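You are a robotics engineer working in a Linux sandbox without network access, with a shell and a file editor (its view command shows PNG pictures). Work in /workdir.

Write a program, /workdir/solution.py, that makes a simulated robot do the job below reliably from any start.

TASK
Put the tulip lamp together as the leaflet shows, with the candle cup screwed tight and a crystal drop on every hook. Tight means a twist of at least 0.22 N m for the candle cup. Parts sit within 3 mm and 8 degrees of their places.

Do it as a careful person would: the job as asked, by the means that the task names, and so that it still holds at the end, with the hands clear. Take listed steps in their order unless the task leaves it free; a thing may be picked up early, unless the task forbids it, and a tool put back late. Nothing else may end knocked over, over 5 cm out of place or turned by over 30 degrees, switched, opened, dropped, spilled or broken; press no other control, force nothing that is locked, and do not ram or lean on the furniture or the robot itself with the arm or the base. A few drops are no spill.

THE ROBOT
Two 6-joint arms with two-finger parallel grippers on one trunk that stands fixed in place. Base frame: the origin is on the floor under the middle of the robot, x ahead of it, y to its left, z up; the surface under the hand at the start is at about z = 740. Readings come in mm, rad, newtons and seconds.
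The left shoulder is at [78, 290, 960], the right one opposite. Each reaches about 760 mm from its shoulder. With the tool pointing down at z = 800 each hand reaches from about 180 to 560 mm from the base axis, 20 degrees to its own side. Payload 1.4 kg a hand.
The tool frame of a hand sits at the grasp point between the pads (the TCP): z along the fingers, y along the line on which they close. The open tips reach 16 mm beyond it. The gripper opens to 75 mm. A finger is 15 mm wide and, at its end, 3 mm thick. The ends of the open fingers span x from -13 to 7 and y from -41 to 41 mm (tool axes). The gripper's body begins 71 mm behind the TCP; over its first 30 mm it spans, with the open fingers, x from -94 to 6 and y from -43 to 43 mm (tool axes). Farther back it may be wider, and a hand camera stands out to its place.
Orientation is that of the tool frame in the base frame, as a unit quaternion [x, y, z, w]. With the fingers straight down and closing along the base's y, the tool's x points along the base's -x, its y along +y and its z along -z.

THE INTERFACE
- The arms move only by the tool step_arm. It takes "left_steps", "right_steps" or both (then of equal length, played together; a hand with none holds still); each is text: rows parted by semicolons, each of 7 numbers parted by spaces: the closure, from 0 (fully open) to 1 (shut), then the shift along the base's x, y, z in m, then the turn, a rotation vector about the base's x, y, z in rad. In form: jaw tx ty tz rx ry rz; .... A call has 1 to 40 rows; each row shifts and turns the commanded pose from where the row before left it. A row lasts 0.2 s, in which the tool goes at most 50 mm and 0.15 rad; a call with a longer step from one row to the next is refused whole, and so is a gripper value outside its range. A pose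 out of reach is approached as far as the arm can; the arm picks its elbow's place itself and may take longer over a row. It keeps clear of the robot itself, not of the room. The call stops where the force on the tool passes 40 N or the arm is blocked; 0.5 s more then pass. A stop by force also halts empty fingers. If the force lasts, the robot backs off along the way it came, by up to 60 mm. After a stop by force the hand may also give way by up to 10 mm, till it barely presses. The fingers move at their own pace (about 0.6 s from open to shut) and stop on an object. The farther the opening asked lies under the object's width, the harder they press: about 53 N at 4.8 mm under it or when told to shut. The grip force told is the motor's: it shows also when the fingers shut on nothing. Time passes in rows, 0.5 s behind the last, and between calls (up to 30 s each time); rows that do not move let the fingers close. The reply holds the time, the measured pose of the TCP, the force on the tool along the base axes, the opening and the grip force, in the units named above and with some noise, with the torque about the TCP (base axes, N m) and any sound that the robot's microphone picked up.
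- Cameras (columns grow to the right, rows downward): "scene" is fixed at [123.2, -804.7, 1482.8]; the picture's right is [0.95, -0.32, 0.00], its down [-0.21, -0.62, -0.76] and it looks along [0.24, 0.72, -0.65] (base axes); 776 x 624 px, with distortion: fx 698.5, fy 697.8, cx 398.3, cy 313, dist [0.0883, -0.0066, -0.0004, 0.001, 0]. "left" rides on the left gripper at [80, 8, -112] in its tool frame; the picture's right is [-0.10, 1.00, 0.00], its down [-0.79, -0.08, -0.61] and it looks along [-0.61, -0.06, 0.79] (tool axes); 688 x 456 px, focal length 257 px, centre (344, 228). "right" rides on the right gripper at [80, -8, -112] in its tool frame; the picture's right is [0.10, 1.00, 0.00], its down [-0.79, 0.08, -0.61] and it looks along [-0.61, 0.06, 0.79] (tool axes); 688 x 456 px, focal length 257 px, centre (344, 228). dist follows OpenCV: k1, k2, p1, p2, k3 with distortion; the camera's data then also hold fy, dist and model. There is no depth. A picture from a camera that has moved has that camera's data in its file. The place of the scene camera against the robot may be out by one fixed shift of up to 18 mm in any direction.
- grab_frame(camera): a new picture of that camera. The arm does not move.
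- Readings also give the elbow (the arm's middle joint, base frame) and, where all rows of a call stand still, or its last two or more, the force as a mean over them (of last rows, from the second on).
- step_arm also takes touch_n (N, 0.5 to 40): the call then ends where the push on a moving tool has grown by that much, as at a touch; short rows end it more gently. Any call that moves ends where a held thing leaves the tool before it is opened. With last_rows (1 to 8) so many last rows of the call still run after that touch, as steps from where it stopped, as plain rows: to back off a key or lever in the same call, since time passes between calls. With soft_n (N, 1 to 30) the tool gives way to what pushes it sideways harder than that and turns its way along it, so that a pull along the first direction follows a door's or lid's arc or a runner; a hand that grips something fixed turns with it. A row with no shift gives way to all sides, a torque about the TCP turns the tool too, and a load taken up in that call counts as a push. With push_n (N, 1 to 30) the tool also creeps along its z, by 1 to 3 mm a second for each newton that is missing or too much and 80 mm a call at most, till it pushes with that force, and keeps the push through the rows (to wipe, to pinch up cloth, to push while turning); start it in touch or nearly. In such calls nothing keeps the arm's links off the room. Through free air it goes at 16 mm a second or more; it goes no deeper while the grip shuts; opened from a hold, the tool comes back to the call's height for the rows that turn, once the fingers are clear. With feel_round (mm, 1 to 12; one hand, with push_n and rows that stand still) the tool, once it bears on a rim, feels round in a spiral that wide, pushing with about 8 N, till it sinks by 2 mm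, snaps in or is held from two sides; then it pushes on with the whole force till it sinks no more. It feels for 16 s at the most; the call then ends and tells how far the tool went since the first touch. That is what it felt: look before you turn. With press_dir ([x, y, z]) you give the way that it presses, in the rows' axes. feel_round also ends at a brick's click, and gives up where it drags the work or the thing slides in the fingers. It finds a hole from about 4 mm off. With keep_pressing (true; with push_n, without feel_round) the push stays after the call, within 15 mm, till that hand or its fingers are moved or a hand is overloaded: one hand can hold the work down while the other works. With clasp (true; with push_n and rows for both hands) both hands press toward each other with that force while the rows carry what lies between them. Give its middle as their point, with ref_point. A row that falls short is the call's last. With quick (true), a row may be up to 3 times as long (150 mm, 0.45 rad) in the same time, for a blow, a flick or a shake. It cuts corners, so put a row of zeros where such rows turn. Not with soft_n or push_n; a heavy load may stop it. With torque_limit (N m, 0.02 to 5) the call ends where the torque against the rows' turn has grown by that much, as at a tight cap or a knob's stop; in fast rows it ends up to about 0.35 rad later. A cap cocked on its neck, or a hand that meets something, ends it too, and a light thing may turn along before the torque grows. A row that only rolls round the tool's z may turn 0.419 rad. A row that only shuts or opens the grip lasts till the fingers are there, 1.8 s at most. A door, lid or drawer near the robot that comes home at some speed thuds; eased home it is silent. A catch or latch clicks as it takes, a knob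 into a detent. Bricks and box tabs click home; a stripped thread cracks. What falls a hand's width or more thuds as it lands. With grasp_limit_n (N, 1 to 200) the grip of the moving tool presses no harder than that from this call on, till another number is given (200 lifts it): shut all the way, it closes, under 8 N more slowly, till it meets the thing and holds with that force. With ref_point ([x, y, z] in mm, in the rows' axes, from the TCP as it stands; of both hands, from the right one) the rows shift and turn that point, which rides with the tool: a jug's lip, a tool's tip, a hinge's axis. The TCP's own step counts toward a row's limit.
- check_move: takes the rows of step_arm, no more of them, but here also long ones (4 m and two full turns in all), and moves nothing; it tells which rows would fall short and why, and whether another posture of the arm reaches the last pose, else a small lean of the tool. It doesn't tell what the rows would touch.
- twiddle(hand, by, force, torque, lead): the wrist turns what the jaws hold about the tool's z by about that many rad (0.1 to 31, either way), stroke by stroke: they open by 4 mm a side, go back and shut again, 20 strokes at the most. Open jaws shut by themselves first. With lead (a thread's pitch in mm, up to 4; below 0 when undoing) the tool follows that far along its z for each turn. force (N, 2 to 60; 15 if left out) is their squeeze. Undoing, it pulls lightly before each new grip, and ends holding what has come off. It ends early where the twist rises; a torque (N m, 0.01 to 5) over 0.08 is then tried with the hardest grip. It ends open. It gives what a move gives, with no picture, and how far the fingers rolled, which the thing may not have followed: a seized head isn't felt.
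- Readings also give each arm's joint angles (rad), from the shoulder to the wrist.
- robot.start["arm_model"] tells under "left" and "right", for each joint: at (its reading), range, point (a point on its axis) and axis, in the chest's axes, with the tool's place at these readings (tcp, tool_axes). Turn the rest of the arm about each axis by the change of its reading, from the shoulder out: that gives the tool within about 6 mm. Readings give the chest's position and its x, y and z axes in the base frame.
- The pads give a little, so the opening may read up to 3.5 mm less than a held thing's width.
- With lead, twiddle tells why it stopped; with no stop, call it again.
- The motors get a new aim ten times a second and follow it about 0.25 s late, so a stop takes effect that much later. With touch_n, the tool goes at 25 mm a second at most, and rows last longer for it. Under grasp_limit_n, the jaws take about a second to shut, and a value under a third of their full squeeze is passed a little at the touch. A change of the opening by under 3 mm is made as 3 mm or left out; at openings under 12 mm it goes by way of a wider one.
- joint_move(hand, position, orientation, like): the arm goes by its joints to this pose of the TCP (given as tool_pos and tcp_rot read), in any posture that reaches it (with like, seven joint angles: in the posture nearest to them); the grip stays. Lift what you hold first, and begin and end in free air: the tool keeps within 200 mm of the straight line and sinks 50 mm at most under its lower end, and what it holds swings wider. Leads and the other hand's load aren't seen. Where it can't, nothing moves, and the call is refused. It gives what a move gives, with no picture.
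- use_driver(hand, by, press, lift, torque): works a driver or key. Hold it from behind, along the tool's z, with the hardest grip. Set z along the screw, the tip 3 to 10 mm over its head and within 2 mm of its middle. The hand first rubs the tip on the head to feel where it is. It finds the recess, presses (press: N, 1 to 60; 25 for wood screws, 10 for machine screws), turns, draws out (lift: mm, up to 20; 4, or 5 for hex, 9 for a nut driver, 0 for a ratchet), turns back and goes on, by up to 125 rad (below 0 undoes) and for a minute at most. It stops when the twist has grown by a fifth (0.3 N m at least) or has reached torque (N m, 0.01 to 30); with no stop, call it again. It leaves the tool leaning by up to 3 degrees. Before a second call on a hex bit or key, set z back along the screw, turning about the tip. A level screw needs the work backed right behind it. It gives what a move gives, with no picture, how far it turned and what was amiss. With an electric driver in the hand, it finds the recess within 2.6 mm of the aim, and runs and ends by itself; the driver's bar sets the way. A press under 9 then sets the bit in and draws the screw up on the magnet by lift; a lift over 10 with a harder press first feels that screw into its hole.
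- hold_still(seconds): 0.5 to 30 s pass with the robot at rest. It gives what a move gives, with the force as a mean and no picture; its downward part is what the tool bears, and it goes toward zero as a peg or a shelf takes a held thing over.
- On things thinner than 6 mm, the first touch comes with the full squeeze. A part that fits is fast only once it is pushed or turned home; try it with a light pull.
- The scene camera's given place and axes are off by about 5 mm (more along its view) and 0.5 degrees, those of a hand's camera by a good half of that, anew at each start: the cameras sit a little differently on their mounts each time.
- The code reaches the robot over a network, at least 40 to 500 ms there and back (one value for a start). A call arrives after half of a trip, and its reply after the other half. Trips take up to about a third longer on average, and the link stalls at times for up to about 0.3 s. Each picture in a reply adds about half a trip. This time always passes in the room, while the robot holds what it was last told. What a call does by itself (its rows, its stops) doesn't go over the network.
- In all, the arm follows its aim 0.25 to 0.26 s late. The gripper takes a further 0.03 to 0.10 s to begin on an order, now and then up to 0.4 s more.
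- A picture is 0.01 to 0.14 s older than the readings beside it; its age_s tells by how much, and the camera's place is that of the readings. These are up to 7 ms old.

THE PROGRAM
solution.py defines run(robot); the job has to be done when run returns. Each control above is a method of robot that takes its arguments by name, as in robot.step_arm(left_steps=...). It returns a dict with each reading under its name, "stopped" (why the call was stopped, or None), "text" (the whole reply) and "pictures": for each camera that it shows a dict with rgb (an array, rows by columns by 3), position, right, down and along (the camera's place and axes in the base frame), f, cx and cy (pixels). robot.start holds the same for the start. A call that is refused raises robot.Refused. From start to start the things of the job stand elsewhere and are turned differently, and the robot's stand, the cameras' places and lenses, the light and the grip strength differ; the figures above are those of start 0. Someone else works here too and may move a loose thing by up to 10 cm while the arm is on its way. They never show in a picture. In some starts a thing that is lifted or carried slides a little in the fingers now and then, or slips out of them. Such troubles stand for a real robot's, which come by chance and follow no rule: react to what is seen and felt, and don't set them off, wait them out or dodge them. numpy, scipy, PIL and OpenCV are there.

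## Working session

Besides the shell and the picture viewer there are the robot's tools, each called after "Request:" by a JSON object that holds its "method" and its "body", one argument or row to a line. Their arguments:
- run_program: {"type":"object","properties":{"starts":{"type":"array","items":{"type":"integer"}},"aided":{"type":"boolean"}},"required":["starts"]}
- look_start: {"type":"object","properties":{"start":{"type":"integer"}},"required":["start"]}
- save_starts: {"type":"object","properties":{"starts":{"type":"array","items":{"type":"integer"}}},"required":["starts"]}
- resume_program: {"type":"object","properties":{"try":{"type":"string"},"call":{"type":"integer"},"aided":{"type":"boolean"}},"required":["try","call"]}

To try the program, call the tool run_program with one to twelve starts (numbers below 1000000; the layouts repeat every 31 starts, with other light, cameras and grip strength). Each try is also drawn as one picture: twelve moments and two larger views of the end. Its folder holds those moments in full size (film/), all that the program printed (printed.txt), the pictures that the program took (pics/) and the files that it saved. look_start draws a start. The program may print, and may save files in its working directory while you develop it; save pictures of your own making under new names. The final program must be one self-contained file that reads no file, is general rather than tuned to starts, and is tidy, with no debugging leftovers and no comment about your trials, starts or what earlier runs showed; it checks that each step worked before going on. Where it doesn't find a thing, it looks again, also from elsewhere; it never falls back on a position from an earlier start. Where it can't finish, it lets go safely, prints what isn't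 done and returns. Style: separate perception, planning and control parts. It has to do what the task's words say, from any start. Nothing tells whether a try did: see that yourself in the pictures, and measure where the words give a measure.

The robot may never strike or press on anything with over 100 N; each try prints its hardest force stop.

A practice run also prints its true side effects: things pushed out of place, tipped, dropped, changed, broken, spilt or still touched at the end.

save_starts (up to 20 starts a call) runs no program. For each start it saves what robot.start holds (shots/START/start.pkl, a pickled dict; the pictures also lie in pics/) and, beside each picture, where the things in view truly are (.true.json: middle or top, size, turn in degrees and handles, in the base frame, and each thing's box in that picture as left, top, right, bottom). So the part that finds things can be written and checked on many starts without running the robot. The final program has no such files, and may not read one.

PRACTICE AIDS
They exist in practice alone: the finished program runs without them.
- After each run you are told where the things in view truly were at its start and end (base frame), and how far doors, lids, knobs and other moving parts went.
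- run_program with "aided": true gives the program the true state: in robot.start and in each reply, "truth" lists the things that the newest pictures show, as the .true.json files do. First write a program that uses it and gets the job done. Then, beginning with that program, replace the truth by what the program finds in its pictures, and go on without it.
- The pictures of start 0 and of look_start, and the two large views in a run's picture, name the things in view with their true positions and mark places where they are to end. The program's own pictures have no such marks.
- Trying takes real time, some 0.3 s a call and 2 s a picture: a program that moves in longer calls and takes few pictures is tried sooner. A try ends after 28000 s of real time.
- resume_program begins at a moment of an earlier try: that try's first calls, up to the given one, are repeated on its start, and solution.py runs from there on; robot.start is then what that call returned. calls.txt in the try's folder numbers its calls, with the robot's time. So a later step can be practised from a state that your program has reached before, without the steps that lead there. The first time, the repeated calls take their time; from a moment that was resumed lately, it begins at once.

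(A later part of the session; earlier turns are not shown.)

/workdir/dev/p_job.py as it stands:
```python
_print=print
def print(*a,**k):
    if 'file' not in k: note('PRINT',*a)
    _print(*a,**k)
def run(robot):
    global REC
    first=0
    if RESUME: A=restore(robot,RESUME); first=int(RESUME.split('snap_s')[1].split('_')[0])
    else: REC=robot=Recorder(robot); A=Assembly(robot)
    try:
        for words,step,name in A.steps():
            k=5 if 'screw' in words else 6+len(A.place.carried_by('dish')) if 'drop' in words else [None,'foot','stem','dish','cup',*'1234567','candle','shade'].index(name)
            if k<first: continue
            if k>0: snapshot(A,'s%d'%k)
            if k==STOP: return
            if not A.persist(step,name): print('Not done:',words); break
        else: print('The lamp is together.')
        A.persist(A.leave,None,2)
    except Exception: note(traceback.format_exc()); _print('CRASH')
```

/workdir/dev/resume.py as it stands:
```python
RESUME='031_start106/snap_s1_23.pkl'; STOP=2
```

View /workdir/view/m.png

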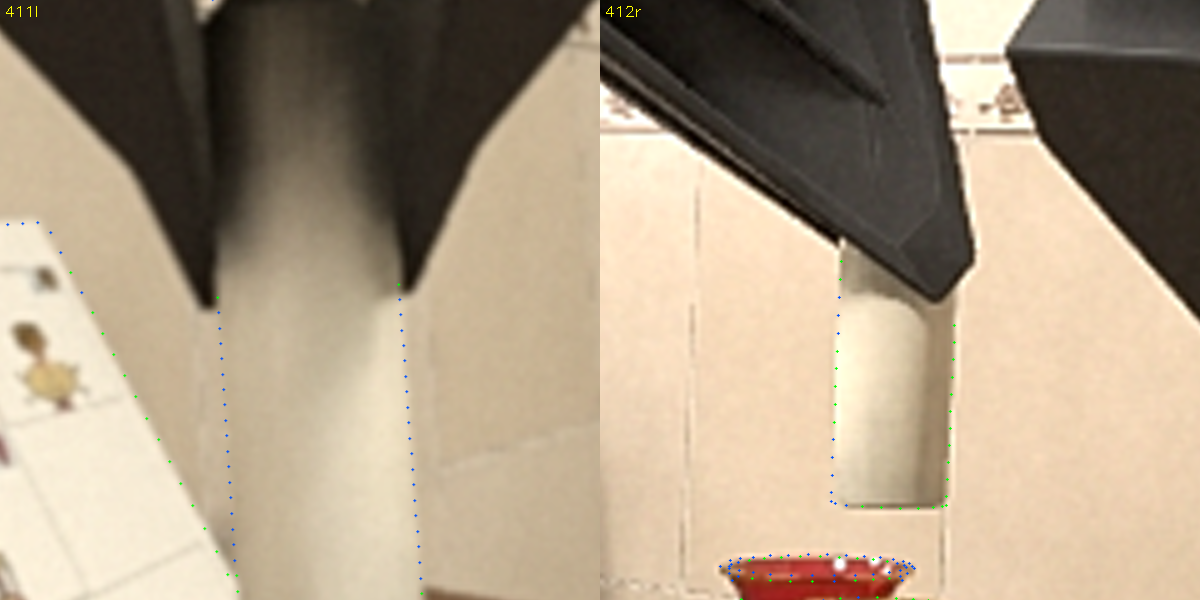

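```bash
cd /workdir && ls && wc -l src/*.py && cat mk.sh build.sh && cat tools/dry
```

```text
build.sh
dev
mk.sh
pics
runs
shots
solution.py
src
start0
tools
view
    22 src/00_head.py
   110 src/10_geometry.py
   245 src/20_shapes.py
    77 src/25_parts.py
   140 src/27_robot.py
   280 src/30_vision.py
   130 src/33_calibration.py
   174 src/35_search.py
   269 src/40_world.py
   523 src/50_planning.py
   168 src/60_control.py
   283 src/70_skills.py
   252 src/80_job.py
  2673 total
#!/bin/bash
# [STOP=step] mk.sh [snapshot path under runs/]: dev build
cd /workdir; echo "RESUME='$1'; STOP=${STOP:-99}" > dev/resume.py; ./build.sh dev/harness.py dev/trace.py dev/p_job.py dev/resume.py $EXTRA
#!/bin/bash
# build.sh [dev files...]: concatenates the sources (and optional dev code) into solution.py
cd /workdir
python3 - "$@" <<'P'
import sys,glob
parts=[open(f).read().strip('\n') for f in sorted(glob.glob('src/*.py'))+sys.argv[1:]]
open('solution.py','w').write('\n\n\n'.join(parts)+'\n')
P
python3 -m py_compile solution.py && rm -rf __pycache__ && wc -l solution.py
#!/bin/bash
# dry layouts...: two processes
cd /workdir; a=(); b=(); k=0; for s in "$@"; do if ((k++%2)); then b+=($s); else a+=($s); fi; done
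OMP_NUM_THREADS=1 python3 dev/${T:-t_dry}.py ${a[@]} > /tmp/a.txt 2>&1 & OMP_NUM_THREADS=1 python3 dev/${T:-t_dry}.py ${b[@]} > /tmp/b.txt 2>&1; wait; sort -n -s -k1,1 /tmp/a.txt /tmp/b.txt
```

```bash
cd /workdir && cat src/80_job.py && cat dev/p_job.py
```

```text
# ======================================================================
# The job
# ======================================================================

class Assembly(Worker):
    """The steps of the leaflet."""

    HOVER = 7.0
    TIGHT, AMPLY_TIGHT = 0.33, 0.45     # N m over the wrist's own friction; 0.22 is asked for

    def on_axis(self, height, turn=0.0):
        return self.place.pose("foot") @ upright(0, 0, turn, height)

    def set_foot(self):
        if self.place.holder("foot"):
            self.put_aside(self.place.holder("foot"))
        spot = self.planner.lamp_spot()
        if spot is None:
            raise Trouble("there is no place to build the lamp")
        if np.linalg.norm(spot - self.place.pose("foot")[:3, 3]) > 20:
            errand = self.planner.onto_table("foot", spot)
            self.set_down(errand, self.pick_up(errand))

    def look_at_lamp(self, hand, planned):
        """Look with both cameras; the part must still be in the hand, and the lamp where it was."""
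        support, foot = self.look(*self.place.hands), self.place.pose("foot")
        if not support["foot"].sure() or np.abs(foot - planned)[:2, 3].max() > 15:
            raise Trouble("the lamp has been moved")
        if support[hand.held.name].doubtful():
            raise Trouble(f"the {hand.held.name} doesn't sit in the hand as it should")

    # ---- parts that go on the lamp's axis

    def fit(self, name):
        """Put a part on the lamp and see that it sits there."""
        place, seat = self.place, THREAD_START if name == "cup" else SEATS[name]
        if not self.sits(name, seat):
            hand, turn = self.bring(name)
            self.enter(name, hand, turn)
            self.reach(hand, self.tool_with(hand, self.on_axis(seat - 2, turn)), speed=50.0, free=False)
            self.let_go(hand, "foot", (1, 1, 3, 0.02, 0.02, 0.05))
            if not (self.look(*place.hands)[name].sure() and self.sits(name, seat)):
                raise Trouble(f"the {name} doesn't sit in its place")

    def sits(self, name, seat):
        T = inverse(self.on_axis(seat)) @ self.place.pose(name)
        return (name in self.place.carried_by("foot") and np.hypot(*T[:2, 3]) < 3 and -5 < T[2, 3] < 2.5
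                and lean(T) < 6 * DEG)

    def bring(self, name):
        """Take a part and hold it over the lamp, watched by the other hand. Returns the hand and the part's turn."""
        self.make_handy(name)
        hand = self.pick_up(self.planner.onto_lamp(name))
        way = self.carry(self.planner.onto_lamp(name), hand)
        self.watch(hand, [self.on_axis(ENTRIES[name] + z)[:3, 3] for z in (-25, -5, 10, 30)], way)
        return hand, heading((inverse(self.place.pose("foot")) @ way.goal)[:, 0])

    def enter(self, name, hand, turn):
        """Line a held part up with the lamp's axis and lower it a little past the entry."""
        place, foot, entry = self.place, self.place.pose("foot"), ENTRIES[name]
        self.look_at_lamp(hand, foot)
        for _ in range(4):
            heights = [z + self.HOVER for z in (TOPS[name], entry) if TABLE_Z + z < place.pose(name)[2, 3]]
            self.reach(hand, *(self.tool_with(hand, self.on_axis(z, turn)) for z in heights + [entry + self.HOVER]), speed=50.0)
            for _ in range(3):
                self.look_at_lamp(hand, foot)
                before, sinking = hand.q, hand.point_jacobian(place.pose(name)[:3, 3])[:, 1]
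                self.trim(hand, hand.held.frame.local()[:3, 3], self.on_axis(entry)[:3, 3], unit(sinking), 0.5)
                if np.abs(hand.q - before).max() < 0.004:
                    break
            sink = (entry - 8 + TABLE_Z - place.pose(name)[2, 3]) / sinking[2]
            self.motion.follow(hand, [hand.q + [0, sink, 0, 0, 0, 0]], 20.0, free=False)
            if self.has_entered(name, hand, foot):
                return
            self.reach(hand, self.tool_with(hand, self.on_axis(entry - 14, turn)), speed=20.0, free=False)
            if self.has_entered(name, hand, foot):
                return
        raise Trouble(f"the {name} doesn't go on")

    def has_entered(self, name, hand, foot):
        self.look_at_lamp(hand, foot)
        offset = (inverse(self.on_axis(ENTRIES[name])) @ self.place.pose(name))[:3, 3]
        return offset[2] < -3.5 and np.hypot(*offset[:2]) < 5

    # ---- turning the cup

    def get_round_cup(self, angle):
        """Bring a hand to the cup to turn it. Returns the hand, the turn it is at and the stroke it can make."""
        place = self.place
        for _ in range(3):
            plan = self.planner.turning(angle)
            if plan is None:
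                raise Trouble("no hand can turn the cup")
            hand, hold, start, stroke = plan
            tools = [on_cup(place.pose("cup"), hold, turn) for turn in np.linspace(start, start - stroke, 5)]
            if self.approach("foot", Pick(hand, hold, inverse(place.pose("foot")) @ tools[0]), tools[1:]):
                return hand, start, stroke
        raise Trouble("the lamp keeps being moved")

    def swing(self, hand, start, end, speed=300.0, free=False):
        """Take the hand round the cup from one turn to another."""
        T = self.place.pose("cup")
        turns = np.linspace(start, end, int(abs(end - start) / 0.1) + 2)[1:]
        self.reach(hand, *(on_cup(T, hand.hold, turn) for turn in turns), speed=speed, free=free)

    def grip_cup(self, hand):
        self.motion.jaws(hand, 0)
        if not hand.grips():
            raise Trouble("the fingers missed the cup")

    def release_cup(self, hand, turned_by):
        """Open the fingers and see how the lamp stands. Returns how far it has turned more than expected."""
        place = self.place
        self.motion.jaws(hand, hand.hold.opening)
        place.stand("foot", place.pose("foot") @ upright(0, 0, turned_by, 0), 3.0)
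        views = [place.view(hand)]
        place.refine(views)
        extra = hook_turn(views, place.pose("dish"))
        place.stand("foot", place.pose("foot") @ upright(0, 0, extra, 0), 2.0)
        place.loosen("cup", (0, 0, 1, 0, 0, 0))
        place.refine(views, (5, 3, 2))
        return extra

    def screw_cup(self):
        """Run the cup down till the lamp turns along; then bear down on it and tighten it."""
        hand, start, stroke = self.get_round_cup(210 * DEG)
        end, twists = start - stroke, []
        for count in range(int(12 * np.pi / stroke)):
            if count:
                self.swing(hand, end, start, free=True)
            self.grip_cup(hand)
            self.swing(hand, start, end)
            twists.append(self.motion.twist(hand))
            dragged = abs(self.release_cup(hand, 0.0)) > 10 * DEG
            if (dragged or twists[-1] > np.median(twists) + 0.09) and count * stroke > 3 * np.pi:
                self.swing(hand, end, start - stroke / 4, free=True)
                if self.tighten(hand, start - stroke / 4, end, min(np.median(twists), 0.15)):
                    self.withdraw(hand, 40)
                    return
        raise Trouble("the cup doesn't get tight")

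    def tighten(self, hand, start, end, friction):
        self.grip_cup(hand)
        turns, twist = np.arange(start, end, -8 * DEG), 0.0
        for k, (before, after) in enumerate(zip(turns, turns[1:])):
            if k in (0, 5):
                self.motion.bear_down(hand, 18 if k == 0 else 26)
            self.swing(hand, before, after, speed=100.0)
            twist = max(twist, self.motion.twist(hand) - friction)
            if twist > self.AMPLY_TIGHT:
                break
        self.motion.bear_down(hand, 0)
        self.release_cup(hand, 0.0)
        return twist > self.TIGHT

    def turn_lamp(self, angle):
        """Turn the whole lamp clockwise, the way that tightens the cup."""
        while angle > 12 * DEG:
            hand, start, stroke = self.get_round_cup(angle)
            self.grip_cup(hand)
            self.swing(hand, start, start - stroke, speed=100.0)
            self.release_cup(hand, -stroke)
            self.withdraw(hand, 40)
            angle -= stroke

    # ---- drops

    def hang(self, name):
        """Hang a drop on a free hook and see that it hangs there."""
        place, planner = self.place, self.planner
        if name in place.carried_by("dish"):
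            return
        if not place.holder(name):
            self.make_handy(name)
            self.turn_lamp(planner.turn_for(name))
        hand = self.pick_up(planner.onto_hook(name, map(place.hook, place.free_hooks())))
        way = self.carry(planner.onto_hook(name, map(place.hook, place.free_hooks())), hand)
        number, foot, (valley, tip) = place.hook_near(way.goal), place.pose("foot"), HOOK[1:]
        attitude = (inverse(place.hook(number)) @ way.goal)[:3, :3]

        def eye_at(point):
            return self.tool_with(hand, at_hook(place.hook(number), attitude, point))
        self.watch(hand, apply(place.hook(number), [(r, 0, z) for r, z in (valley, tip, tip + (8, 0), valley - (0, 25))]), way)
        self.look_at_lamp(hand, foot)
        self.reach(hand, eye_at(tip + (7, 1)), speed=40.0)
        self.look_at_lamp(hand, foot)
        eye, hook = apply(hand.held.frame.local(), EYE_HEIGHT * UP), place.hook(number)
        self.trim(hand, eye, apply(hook, (tip[0], 0, tip[1])), hook[:3, 0], 1.2)
        self.reach(hand, eye_at(tip + (-1, -0.5)), eye_at(valley + (0.5, 0.5)), speed=25.0)
        self.look_at_lamp(hand, foot)
        self.reach(hand, eye_at(valley - (0, EYE_PLAY)), speed=25.0)
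        self.let_go(hand, "dish", loose(2, 0.05))
        place.hang(name, number, heading(attitude[:, 0]))
        if not self.look(*place.hands)[name].sure():
            raise Trouble(f"the {name} doesn't hang on its hook")

    # ---- the whole

    def steps(self):
        """Each step's words, what does it, and the thing that it is about."""
        yield "look over the table", self.survey, None
        yield "stand the foot", self.set_foot, "foot"
        for name in ("stem", "dish", "cup"):
            yield f"put the {name} on", partial(self.fit, name), name
        yield "screw the cup tight", self.screw_cup, "cup"
        for name in iter(self.planner.next_drop, None):
            yield "hang the drops", partial(self.hang, name), name
        for name in ("candle", "shade"):
            yield f"put the {name} in", partial(self.fit, name), name

    def recover(self, name):
        """After a step went wrong, get the hands free and find the lamp and the step's thing again."""
        place = self.place
        self.back_out()
        for each in dict.fromkeys((name, "foot")) if name else ():
            hand = place.holder(each)
            if hand is None:
                self.seek(each)
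            elif not self.look(*place.hands)[each].sure():
                self.put_aside(hand)

    def persist(self, step, name, attempts=4):
        """Do a step, starting it anew if it goes wrong. Returns whether it got done."""
        for attempt in range(attempts):
            try:
                if attempt:
                    self.recover(name)
                step()
                return True
            except (Trouble, self.motion.robot.Refused) as trouble:
                print(f"Trouble: {trouble}")
        return False

    def leave(self):
        """End with empty hands, clear of everything."""
        self.back_out()
        for hand in self.place.hands:
            if hand.held:
                self.put_aside(hand)
        for hand in self.place.hands:
            self.park(hand)


def run(robot):
    assembly = Assembly(robot)
    for words, step, name in assembly.steps():
        if not assembly.persist(step, name):
            print(f"Not done: {words}, and all that comes after it in the leaflet.")
            break
    else:
        print("The lamp is together.")
    assembly.persist(assembly.leave, None, 2)
_print=print
def print(*a,**k):
    if 'file' not in k: note('PRINT',*a)
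    _print(*a,**k)
def run(robot):
    global REC
    first=0
    if RESUME: A=restore(robot,RESUME); first=int(RESUME.split('snap_s')[1].split('_')[0])
    else: REC=robot=Recorder(robot); A=Assembly(robot)
    try:
        for words,step,name in A.steps():
            k=5 if 'screw' in words else 6+len(A.place.carried_by('dish')) if 'drop' in words else [None,'foot','stem','dish','cup',*'1234567','candle','shade'].index(name)
            if k<first: continue
            if k>0: snapshot(A,'s%d'%k)
            if k==STOP: return
            if not A.persist(step,name): print('Not done:',words); break
        else: print('The lamp is together.')
        A.persist(A.leave,None,2)
    except Exception: note(traceback.format_exc()); _print('CRASH')
```

```bash
cd /workdir && cat src/70_skills.py src/40_world.py
```

```text
# ======================================================================
# Skills: moving, looking, taking and leaving
# ======================================================================

# Where the left hand looks over the table from, and where it rests: x, y, z, then heading and tilt in degrees.
SURVEY = [(300, 170, 1010, -30, 8), (440, 330, 1000, -20, 20), (330, 330, 1040, 12, 14), (250, 400, 1000, -10, 5)]
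SECOND_SURVEY = [(470, 150, 1050, -25, 30), (520, 300, 1060, 10, 35), (400, 460, 1020, 5, 20), (290, 260, 980, -45, 0)]
RESTS = [SURVEY[-1], (215, 460, 1040, 35, 10), (420, 440, 1100, 15, 40), (130, 490, 1060, 70, 10), (480, 300, 1130, 0, 55)]
GRIP_FORCES = {"candle": 20, "drop": 25}                         # N; the other parts get the full squeeze


def posture_at(hand, stop):
    x, y, z, azimuth, tilt = stop
    return hand.kinematics.joints(pose((x, y * hand.side, z), tool_axes(azimuth * DEG * hand.side, tilt * DEG)))


def posture(hand, tool):
    q = hand.posture_for(tool)
    if hand.kinematics.slack(q) < -0.02:
        raise Trouble(f"the {hand.name} arm can't reach there")
    return q


class Worker:
    """What the robot can do with any of the things."""

    def __init__(self, robot):
        self.place = Workplace(robot)
        self.planner = Planner(self.place)
        self.motion = Motion(robot, self.place.hands)

    # ---- moving

    def travel(self, hand, *tools):
        """Go to the first of these poses through free air. The other arm makes way for all of them."""
        other, postures = self.place.other(hand), [posture(hand, tool) for tool in tools]
        needed = [solid for q in postures for solid in arm_solids(hand, q, hand.opening, load_of(hand))]
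        if min(gap(a, b, ARM_GUARD) for a in needed for b in present_solids(other)) < 12 or not self.go(hand, postures[0]):
            self.park(other, needed)
            if not self.go(hand, postures[0]):
                raise Trouble(f"the {hand.name} arm has no free way")

    def go(self, hand, q, room=0.0, keep_off=()):
        """Go round everything as it stands to a posture, if that has this much room. Returns whether it did."""
        beside = present_solids(self.place.other(hand))
        if Clearance(self.place, hand, hand.opening, load_of(hand), other_arm=beside + list(keep_off))(q, room) < room:
            return False
        if joint_distance(hand.q, q) < 0.02:
            return True
        path = route(Clearance(self.place, hand, hand.opening, load_of(hand), other_arm=beside), q)
        if path is not None and self.motion.follow(hand, path, 150.0 if hand.held else 220.0):
            raise Trouble(f"the {hand.name} arm was stopped on its way")
        return path is not None

    def park(self, hand, keep_off=()):
        """Put a hand out of the way. Returns whether it did."""
        return any(self.go(hand, posture_at(hand, stop), 12, keep_off) for stop in RESTS)

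    def reach(self, hand, *tools, speed=80.0, free=True):
        """Take the tool along straight lines. Unless it moves `free`, it goes on pressing at the end."""
        path = []
        for start, end in zip((hand.tool(),) + tools, tools):
            path += [posture(hand, tool) for tool in straight(start, end)]
        if self.motion.follow(hand, path, speed, free):
            raise Trouble(f"the {hand.name} hand met something")

    def withdraw(self, hand, distance=STANDOFF):
        self.reach(hand, drawn_back(hand, hand.tool(), distance))

    def trim(self, hand, point, target, way, tolerance, nudges=5):
        """Nudge the wrist till a point of the tool frame lies on the line through `target` along `way`."""
        across, drive = np.eye(3) - np.outer(way, way), self.motion.drives[hand]
        bias = drive.bias
        for count in range(nudges + 1):
            here = apply(hand.tool(), point)
            error = across @ (target - here)
            if np.linalg.norm(error) < tolerance:
                return
            if np.linalg.norm(error) < 8 and count < nudges:
                change = np.linalg.lstsq(across @ hand.point_jacobian(here)[:, 3:5], error, rcond=None)[0]
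                self.motion.nudge(hand, np.r_[0, 0, 0, np.clip(change, -0.012, 0.012), 0])
        drive.bias = bias                                       # the hand is probably in touch with something

    # ---- looking

    def views_from(self, stops):
        """What each hand's camera sees from those of the stops that it can get to, and the scene."""
        views = []
        for hand in self.place.hands:
            self.park(self.place.other(hand))
            views += [self.place.view(hand) for stop in stops if self.go(hand, posture_at(hand, stop), 20)]
        return views + [self.place.view()]

    def survey(self):
        """Look over the whole table."""
        place, pictures = self.place, self.motion.robot.start["pictures"]
        views = []
        if place.table is None:
            views = [place.view(hand, pictures[hand.name]) for hand in place.hands] + [place.view(None, pictures["scene"])]
            for hand, view in zip(place.hands, views):
                place.gauge_camera(hand, view)
        for hand in place.hands:
            self.motion.jaws(hand, 0)
        for hand in place.hands:
            self.park(hand)
            place.gauge_camera(hand, place.view(hand))
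        for stops in (SURVEY, SECOND_SURVEY):
            views += self.views_from(stops)
            place.survey(views)
            if set(LOOKS) <= set(place.things):
                return
        missing = [kind for kind in LOOKS if kind not in place.things and kind not in ("leaflet", "block")]
        if missing:
            raise Trouble("not in sight: " + ", ".join(missing))

    def look(self, *hands):
        """Bring the estimate up to date from these hands' cameras. Returns each thing's support."""
        place = self.place
        for hand in place.hands:
            if hand.held:
                place.loosen(hand.held.name, (1.5, 0.4, 1.5, 0.015, 0.04, 0.015), np.eye(4))
        views = [place.view(hand) for hand in hands]
        support = place.refine(views)
        astray = [name for name, body in place.things.items() if body.frame.parent is None and support[name].doubtful()]
        found = [name for name in astray
                 if place.search(name, views, place.pose(name)[:3, 3], [rest_tilt(name, place.pose(name))])]
        found += [hand for hand in hands if hand.held and support[hand.held.name].share() < 0.45
                  and place.search_in_hand(hand, views, support[hand.held.name])]
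        if found:
            support = place.refine(views)
        return support

    def watch(self, hand, points, way):
        """Put the other hand where its camera sees these points from the side, while this one goes its way."""
        other, tool = self.place.other(hand), self.tool_with(hand, way.goal)
        later = (arm_solids(hand, posture(hand, tool), hand.opening, load_of(hand))
                 + arm_solids(hand, posture(hand, drawn_back(hand, tool, 35)), hand.hold.opening))
        sight = np.mean(points, axis=0) - apply(hand.tool(), CAMERA_PLACE)
        q = self.planner.viewpoint(other, np.array(points), present_solids(hand), later, sight)
        if q is not None:
            self.go(other, q)

    def views_of(self, point):
        """What the cameras see, at one time, of the table round a point."""
        place = self.place
        points = np.r_[point[:2], TABLE_Z + 30] + 100 * np.array([level(k * np.pi / 2) for k in range(4)] + [0 * UP])
        unknown = [(Shape(box((-150, -150, 0), (150, 150, 50)), spacing=40.0), upright(*point[:2]))]
        for hand in place.hands:
            q = self.planner.viewpoint(hand, points, present_solids(place.other(hand)), unknown, slope=25 * DEG)
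            if q is None or not self.go(hand, q):
                self.park(hand)
        return [place.view(hand) for hand in place.hands] + [place.view()]

    def seek(self, name):
        """Find a thing again: near where it was last, or else anywhere."""
        place, last = self.place, self.place.pose(name)[:3, 3]
        for stops in (None, SURVEY, SECOND_SURVEY):
            views = self.views_from(stops) if stops else self.views_of(last)
            place.refine(views)
            if place.relocate(name, views, None if stops else last):
                place.refine(views)
                return
        raise Trouble(f"the {name} is nowhere to be seen")

    # ---- taking

    def pick_up(self, errand, holds=None):
        """Take a part and lift it clear, unless it is held already. Returns the hand."""
        place, name = self.place, errand.name
        for _ in range(4):
            if place.holder(name):
                return place.holder(name)
            pick = self.planner.pick(errand, holds)[1]
            if pick is None:
                raise Trouble(f"the {name} is out of reach")
            if self.approach(name, pick, [shifted(place.pose(name) @ pick.tool, 30 * UP)]):
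                self.close_on(name, pick)
                self.lift(pick.hand)
        raise Trouble(f"the {name} keeps being moved")

    def approach(self, name, pick, onward=()):
        """Bring the open fingers round a thing. Returns False if it has been moved."""
        place, (hand, hold, on_part) = self.place, pick
        planned = place.pose(name)
        tool, hand.hold = planned @ on_part, hold
        self.motion.jaws(hand, hold.opening)
        self.travel(hand, drawn_back(hand, tool), tool, *onward)
        for distance in (14, 0):
            if not self.look(hand)[name].sure():
                raise Trouble(f"the {name} isn't where it was")
            if np.linalg.norm((place.pose(name) @ on_part - planned @ on_part)[:3, 3]) > 12:
                self.reach(hand, drawn_back(hand, tool))
                return False
            tool = place.pose(name) @ on_part
            self.reach(hand, drawn_back(hand, tool, distance))
        self.trim(hand, np.zeros(3), tool[:3, 3], tool[:3, 2], 1.8, nudges=3)
        return True

    def close_on(self, name, pick):
        place, (hand, hold, on_part) = self.place, pick
        self.motion.jaws(hand, 0, GRIP_FORCES.get(kind_of(name), 200))
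        if not hand.grips():
            raise Trouble(f"the fingers missed the {name}")
        grip = inverse(hand.tool()) @ place.pose(name)
        grip[1, 3] -= (grip @ on_part)[1, 3]
        hand.held = place.things[name]
        place.attach(name, hand.frame, hold.scoop @ grip, loose(1.0, 0.02))

    def lift(self, hand):
        """Raise what a hand holds till it is free, and see that it has come along."""
        name = hand.held.name
        self.reach(hand, drawn_in(hand, shifted(hand.tool(), self.planner.rise_to_clear(name) * UP)))
        if not self.look(hand)[name].sure():
            raise Trouble(f"the {name} doesn't sit in the hand as it should")

    # ---- leaving

    @staticmethod
    def tool_with(hand, T):
        """The tool's pose at which what it holds has this one."""
        return T @ inverse(hand.held.frame.local())

    def carry(self, errand, hand):
        """Bring what a hand holds to the start of the best way to its place. Returns that way."""
        way = self.planner.put(errand, hand, hand.held.frame.local(), hand.hold.opening)[1]
        if way is None:
            self.put_aside(hand)
            raise Trouble(f"the {errand.name} has to be taken anew")
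        self.travel(hand, self.tool_with(hand, way.start), self.tool_with(hand, way.goal))
        return way

    def let_go(self, hand, parent, spread):
        """Open the fingers, take the thing as resting on `parent`, and draw back."""
        place, name = self.place, hand.held.name
        T = place.pose(name)
        if parent is None:
            place.stand(name, T, 3.0)
        else:
            place.attach(name, place.things[parent].frame, inverse(place.pose(parent)) @ T, spread)
        hand.held = None
        self.motion.jaws(hand, hand.hold.opening)
        self.motion.relax(hand)
        self.withdraw(hand, 35)

    def set_down(self, errand, hand):
        """Leave what a hand holds on the table or in the rack."""
        way = self.carry(errand, hand)
        self.look(hand)
        self.reach(hand, self.tool_with(hand, way.start), speed=40.0)
        self.reach(hand, self.tool_with(hand, shifted(way.goal, -1.5 * UP)), speed=40.0, free=False)
        self.let_go(hand, "rack" if "rack" in errand.met else None, loose(1.5, 0.05))
        if not self.look(hand)[errand.name].sure():
            raise Trouble(f"the {errand.name} isn't where it was put")

    def make_handy(self, name):
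        """If a part can't be taken for the lamp as it is, put it down nearer, upright or turned."""
        for _ in range(3):
            if self.place.holder(name) or self.planner.pick_to_fit(name)[1]:
                return
            holds = self.planner.holds_for(name, far=True)
            errand = self.planner.fetching(name, holds)
            if errand is None:
                break
            self.set_down(errand, self.pick_up(errand, holds))
        raise Trouble(f"the {name} is out of reach")

    def put_aside(self, hand):
        errand = self.planner.aside(hand)
        if errand is None:
            raise Trouble(f"there is nowhere to put the {hand.held.name}")
        self.set_down(errand, hand)

    def back_out(self):
        """Free the hands from whatever they were at."""
        for hand in self.place.hands:
            self.motion.bear_down(hand, 0)
            if hand.held:
                way = self.planner.way_out(hand.held.name)
                self.reach(hand, *(drawn_in(hand, self.tool_with(hand, T)) for T in way), speed=40.0)
            elif hand.hold:
                self.motion.jaws(hand, max(hand.hold.opening, hand.opening))
                if Clearance(self.place, hand, hand.opening)(hand.q) < 12:
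                    self.withdraw(hand)
# ======================================================================
# Perception: the state of the workplace
# ======================================================================

def standing(shift, turn=0.0):
    """The spread of a thing that stands on the table."""
    return (shift, shift, 0, 0, 0, turn)


def lying(shift):
    """The spread of a thing that lies on the table, in axes that stand under it."""
    return (shift, shift, 1.5, 0.06, 0.06, 0.2)


def loose(shift, turn):
    return (shift,) * 3 + (turn,) * 3


def best_supported(fits):
    """The best of some (pose, support) pairs."""
    return max(fits, key=lambda fit: fit[1].found * fit[1].share(), default=(None, Support(0, 0)))


def at_hook(hook, attitude, eye=HOOK[1] - (0, EYE_PLAY)):
    """The pose of a drop whose eye is at this (r, z) in a hook's frame."""
    return hook @ pose((eye[0], 0, eye[1]), attitude) @ pose(-EYE_HEIGHT * UP)


def frozen(item):
    """A copy of a body or view that no fit moves."""
    item = copy(item)
    item.frame = Frame(item.frame.world())
    if isinstance(item, View):
        item.screens = [frozen(screen) for screen in item.screens]
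    else:
        item.fitted = False
    return item


class Workplace:
    """Keeps one consistent estimate of the arms, the cameras and the things."""

    LANDMARKS = ("foot", "dish", "stem", "cup", "shade", "candle")
    DRIFT = 0.03                # the share of its prior spread that each unknown regains per look

    def __init__(self, robot):
        self.robot = robot
        self.hands = [Hand(name, robot.start) for name in HANDS]
        self.scene_camera = Frame(camera_pose(robot.start["pictures"]["scene"]), loose(12, 0.012))
        self.belief = Belief()
        self.things = {}
        self.table = None

    def other(self, hand):
        return self.hands[1 - self.hands.index(hand)]

    def pose(self, name):
        return self.things[name].frame.world()

    def carried_by(self, name):
        """The names of the things that rest on this one."""
        return [body.name for body in self.things.values() if body.frame.parent is self.things[name].frame]

    def family(self, name):
        """The names of a thing and of all that it bears."""
        names = [name]
        for each in names:
            names += self.carried_by(each) if each in self.things else []
        return names

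    def holder(self, name):
        return next((hand for hand in self.hands if hand.held and hand.held.name == name), None)

    def hook(self, number, turn=0.0):
        """A hook's pose, which lies on the dish's axis with x along the hook."""
        return self.pose("dish") @ upright(0, 0, number * 60 * DEG + turn, 0)

    def hook_near(self, drop):
        return round(heading(apply(inverse(self.pose("dish")) @ drop, EYE_HEIGHT * UP)) / DEG / 60) % 6

    def free_hooks(self, but_for=None):
        return sorted(set(range(6)) - {self.hook_near(self.pose(name)) for name in self.carried_by("dish") if name != but_for})

    def free_holes(self, but_for=None):
        taken = [self.things[name].frame.local()[:3, 3] for name in self.carried_by("rack") if name != but_for]
        return [pose(hole) for hole in RACK_HOLES if all(np.linalg.norm(each - hole) > 20 for each in taken)]

    def imagined(self):
        """A copy in which things can be moved about at will."""
        place, frames = copy(self), {body.frame: copy(body.frame) for body in self.things.values()}
        for frame in frames.values():
            frame.parent = frames.get(frame.parent, frame.parent)
        place.things = {name: Body(name, body.shape, frames[body.frame]) for name, body in self.things.items()}
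        return place

    # ---- what rests on what

    def stand(self, name, T, doubt=25.0):
        """Enter a thing as standing or lying on the table about there."""
        if rest_tilt(name, T):
            self.attach(name, None, T, lying(doubt), pose(apply(T, SHAPES[kind_of(name)].middle)))
        else:
            spread = standing(doubt, 0.2 if name in ("dish", "rack", "leaflet", "block", "foot") else 0)
            self.attach(name, None, upright(T[0, 3], T[1, 3], heading(T[:, 0])), spread)

    def attach(self, name, parent, local, spread, axes=None):
        body = self.things.setdefault(name, Body(name, SHAPES[kind_of(name)], Frame(local)))
        body.frame.seat(local, spread, parent, axes)

    def hang(self, name, number, turn):
        """Enter a drop as hanging on a hook."""
        local = at_hook(upright(0, 0, number * 60 * DEG, 0), rotation(UP * turn))
        self.attach(name, self.things["dish"].frame, local, (2, 2, 2, 0.05, 0.05, 0.2))

    def loosen(self, name, spread, axes=None):
        """Allow for a thing having shifted on what carries it."""
        frame = self.things[name].frame
        frame.seat(frame.local(), spread, frame.parent, axes)

    # ---- pictures

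    def view(self, hand=None, picture=None):
        """A picture from a hand's camera, or from the scene camera, with what may hide things in it."""
        camera = hand.name if hand else "scene"
        picture = picture or self.robot.grab_frame(camera=camera)["pictures"][camera]
        view = View(picture, hand.calibration.camera_frame(hand.frame.parent) if hand else self.scene_camera)
        for each in self.hands:
            view.screens += each.screens() + ([] if each is hand else each.link_screens())
        return view

    def _commit(self, fit):
        lasting = [self.scene_camera.unknowns] + [body.frame.unknowns for body in self.things.values()]
        fit.commit(lasting + [unknowns for hand in self.hands for unknowns in hand.calibration.lasting()])
        self.belief.covariance += self.DRIFT ** 2 * np.eye(len(self.belief.covariance))

    def gauge_camera(self, hand, view):
        """Learn how a hand's camera sits on its mount from the edges of the fingers."""
        view = copy(view)
        view.screens = []
        fingers = Body(hand.name, finger_borders(hand.opening), Frame(np.eye(4), loose(0.2, 0), view.frame.parent))
        self._commit(Fit([view], [fingers], self.belief).run((10, 6, 3, 2)))

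    def refine(self, views, reaches=(9, 5, 3, 2)):
        """Fit everything to these views, but for things that aren't where they should be.

        Returns the support of each thing together with what it bears.
        """
        bodies = [copy(body) for body in self.things.values()]
        fit = Fit(views, bodies, self.belief).run(reaches)
        own = {body.name: fit.support(body) for body in bodies}

        def whole(name):
            return Support(*np.sum([own[each] for each in self.family(name)], axis=0))
        astray = [each for name in own if whole(name).doubtful() for each in self.family(name)]
        if astray:
            fit.undo()
            for body in bodies:
                body.fitted = body.name not in astray
            fit = Fit(views, bodies, self.belief).run(reaches)
            own.update({body.name: fit.support(body) for body in bodies if body.fitted})
        self._commit(fit)
        return {name: whole(name) for name in own}

    def best_pose(self, name, poses, spread, views, axes=None):
        """Of the fits of one thing that begin at these poses, the pose and support of the best."""
        views = [frozen(view) for view in views]
        others = [frozen(body) for body in self.things.values() if body.name not in self.family(name)]
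        results = []
        for T in poses:
            body = Body(name, SHAPES[kind_of(name)], Frame(T, spread, axes=axes))
            support = Fit(views, [body] + others).run((14, 7, 3, 2)).support(body)
            results.append((body.frame.world(), support))
        return best_supported(results)

    # ---- finding things on the table

    def find(self, name, views, near, tilt, z=TABLE_Z):
        """The likeliest pose of a thing that rests at this tilt, anywhere or near a place, with its support."""
        kind = kind_of(name)
        grid = (Grid((170, -660), (1060, 660), 6.0 if tilt else 8.0, z) if near is None
                else Grid(near[:2] - 130, near[:2] + 130, 4.0, z))
        others = [body for body in self.things.values() if body.name not in self.family(name)]
        poses = [seen.pose for seen in find_on_table(views, kind, grid, self.table, others, 12, tilt)]
        if tilt and poses:
            spins = [upright(0, 0, spin * DEG, 0) for spin in ((0, 45, 90, 135) if kind == "drop" else (0,))]
            tries = [T @ upright(0, 0, turn, 0) @ resting(kind, tilt) @ spin for T in poses[:2] for turn in (0, np.pi) for spin in spins]
            return self.best_pose(name, tries, lying(25), views, poses[0])
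        if kind in ("leaflet", "block"):
            return self.best_pose(name, [T @ upright(0, 0, turn, 0) for T in poses[:4] for turn in (0, -0.13, 0.13)],
                                  standing(25, 0.2), views)
        return self.best_pose(name, poses[:2], standing(25, 0.2), views)

    def search(self, name, views, near=None, tilts=(0,)):
        """Look for a thing that rests on the table at one of these tilts, and enter it if found."""
        levels = [TABLE_Z] + [TABLE_Z + RACK_HEIGHT] * (kind_of(name) == "drop")
        T, support = best_supported(self.find(name, views, near, tilt, z) for tilt in tilts for z in levels)
        if support.found < 15 or support.share() < (0.4 if rest_tilt(name, T) else 0.33):
            return False
        if name == "dish":
            T = T @ upright(0, 0, hook_turn(views, T), 0)
        elif name == "foot" and "dish" in self.family(name):
            T = upright(T[0, 3], T[1, 3], heading(self.pose(name)[:, 0]))
            T = T @ upright(0, 0, hook_turn(views, T @ self.things["dish"].frame.local()), 0)
        elif name in self.things and name in ("foot", "rack", "block"):
            old, period = heading(self.pose(name)[:, 0]), LOOKS[name].period
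            T = upright(T[0, 3], T[1, 3], old + (wrap(heading(T[:, 0]) - old, period) if period else 0))
        self.stand(name, T, 8.0)
        return True

    def seats(self, name):
        """The poses, on each thing that can bear it, in which a part may be."""
        if kind_of(name) != "drop":
            turn = heading((inverse(self.pose("foot")) @ self.pose(name))[:, 0])
            return {"foot": [upright(0, 0, turn, z) for z in np.arange(SEATS[name], ENTRIES[name], 7)]} if name in SEATS else {}
        holes = [hole @ rotated for hole in self.free_holes(name) for rotated in
                 [upright(0, 0, spin * DEG, 0) for spin in (0, 45, 90, 135)]
                 + [pose(R=rotation(0.22 * level(k * np.pi / 2))) for k in range(4)]]
        return {"rack": holes, "dish": [at_hook(upright(0, 0, k * 60 * DEG, 0), np.eye(3)) for k in self.free_hooks(name)]}

    def relocate(self, name, views, near=None):
        """Look for a thing wherever it may have got to, and enter it if found."""
        for parent, poses in self.seats(name).items():
            T, support = self.best_pose(name, [self.pose(parent) @ each for each in poses], (2, 2, 3, 0.1, 0.1, 0.3), views)
            if support.sure():
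                self.attach(name, self.things[parent].frame, inverse(self.pose(parent)) @ T, loose(1.5, 0.03))
                return True
        return self.search(name, views, near, [0] * (name in LOOKS) + FALLEN.get(kind_of(name), []))

    def search_in_hand(self, hand, views, before):
        """Look for a held thing that may have slid or swung in the fingers."""
        name, tool = hand.held.name, hand.tool()
        poses = [shifted(turned(self.pose(name), tool[:3, :3] @ (roll, swing, 0), tool[:3, 3]), -sink * UP)
                 for roll, swing, sink in [(0, 0, 0), (0, 0, 6), (0, 0, 13), (0, 0.2, 2), (0, -0.2, 2), (0.13, 0, 0), (-0.13, 0, 0)]]
        T, support = self.best_pose(name, poses, (4, 0.6, 4, 0.08, 0.15, 0.04), views, tool)
        if not support.sure() or support.share() < before.share() + 0.1:
            return False
        self.attach(name, hand.frame, inverse(tool) @ T, loose(1.0, 0.02))
        return True

    def _align(self, views):
        """Move the cameras till the sightings of each landmark fall on one place."""
        grid, matches = Grid((170, -660), (900, 660), 8.0), []
        for kind in self.LANDMARKS:
            sightings = find_on_table(views, kind, grid, self.table, self.things.values(), 45)
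            if len(sightings) >= 2:
                self.stand(kind, sightings[0].pose)
                middle = np.tile(SHAPES[kind].middle * UP, (2, 1))
                matches += [Match(view, self.things[kind], middle, np.eye(2), view.project(apply(T, middle))[0],
                                  np.full(2, 0.15 * score ** 2)) for view, T, score in sightings]
        fit = Fit(views, list(self.things.values()), self.belief)
        fit.matches = matches
        for scale in (20, 12, 8, 5, 3, 2, 2):
            fit.step(scale)
        return fit.run((7, 4, 2))

    def survey(self, views):
        """Find the things, and how the arms and cameras are off, from views all over the table."""
        self.things, self.table = {}, TableTop(views)
        aligned = self._align(views)
        self.things, self.table = {}, TableTop(views)
        for kind in LOOKS:
            self.search(kind, views)
        self.enter_drops()
        self._commit(Fit(views, list(self.things.values()), self.belief, aligned).run((5, 3, 2)))

    def enter_drops(self):
        if "rack" in self.things:
            for k, hole in enumerate(RACK_HOLES):
                self.attach(f"drop {k + 1}", self.things["rack"].frame, pose(hole), (0.7, 0.7, 0, 0.02, 0.02, 0.05))
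```

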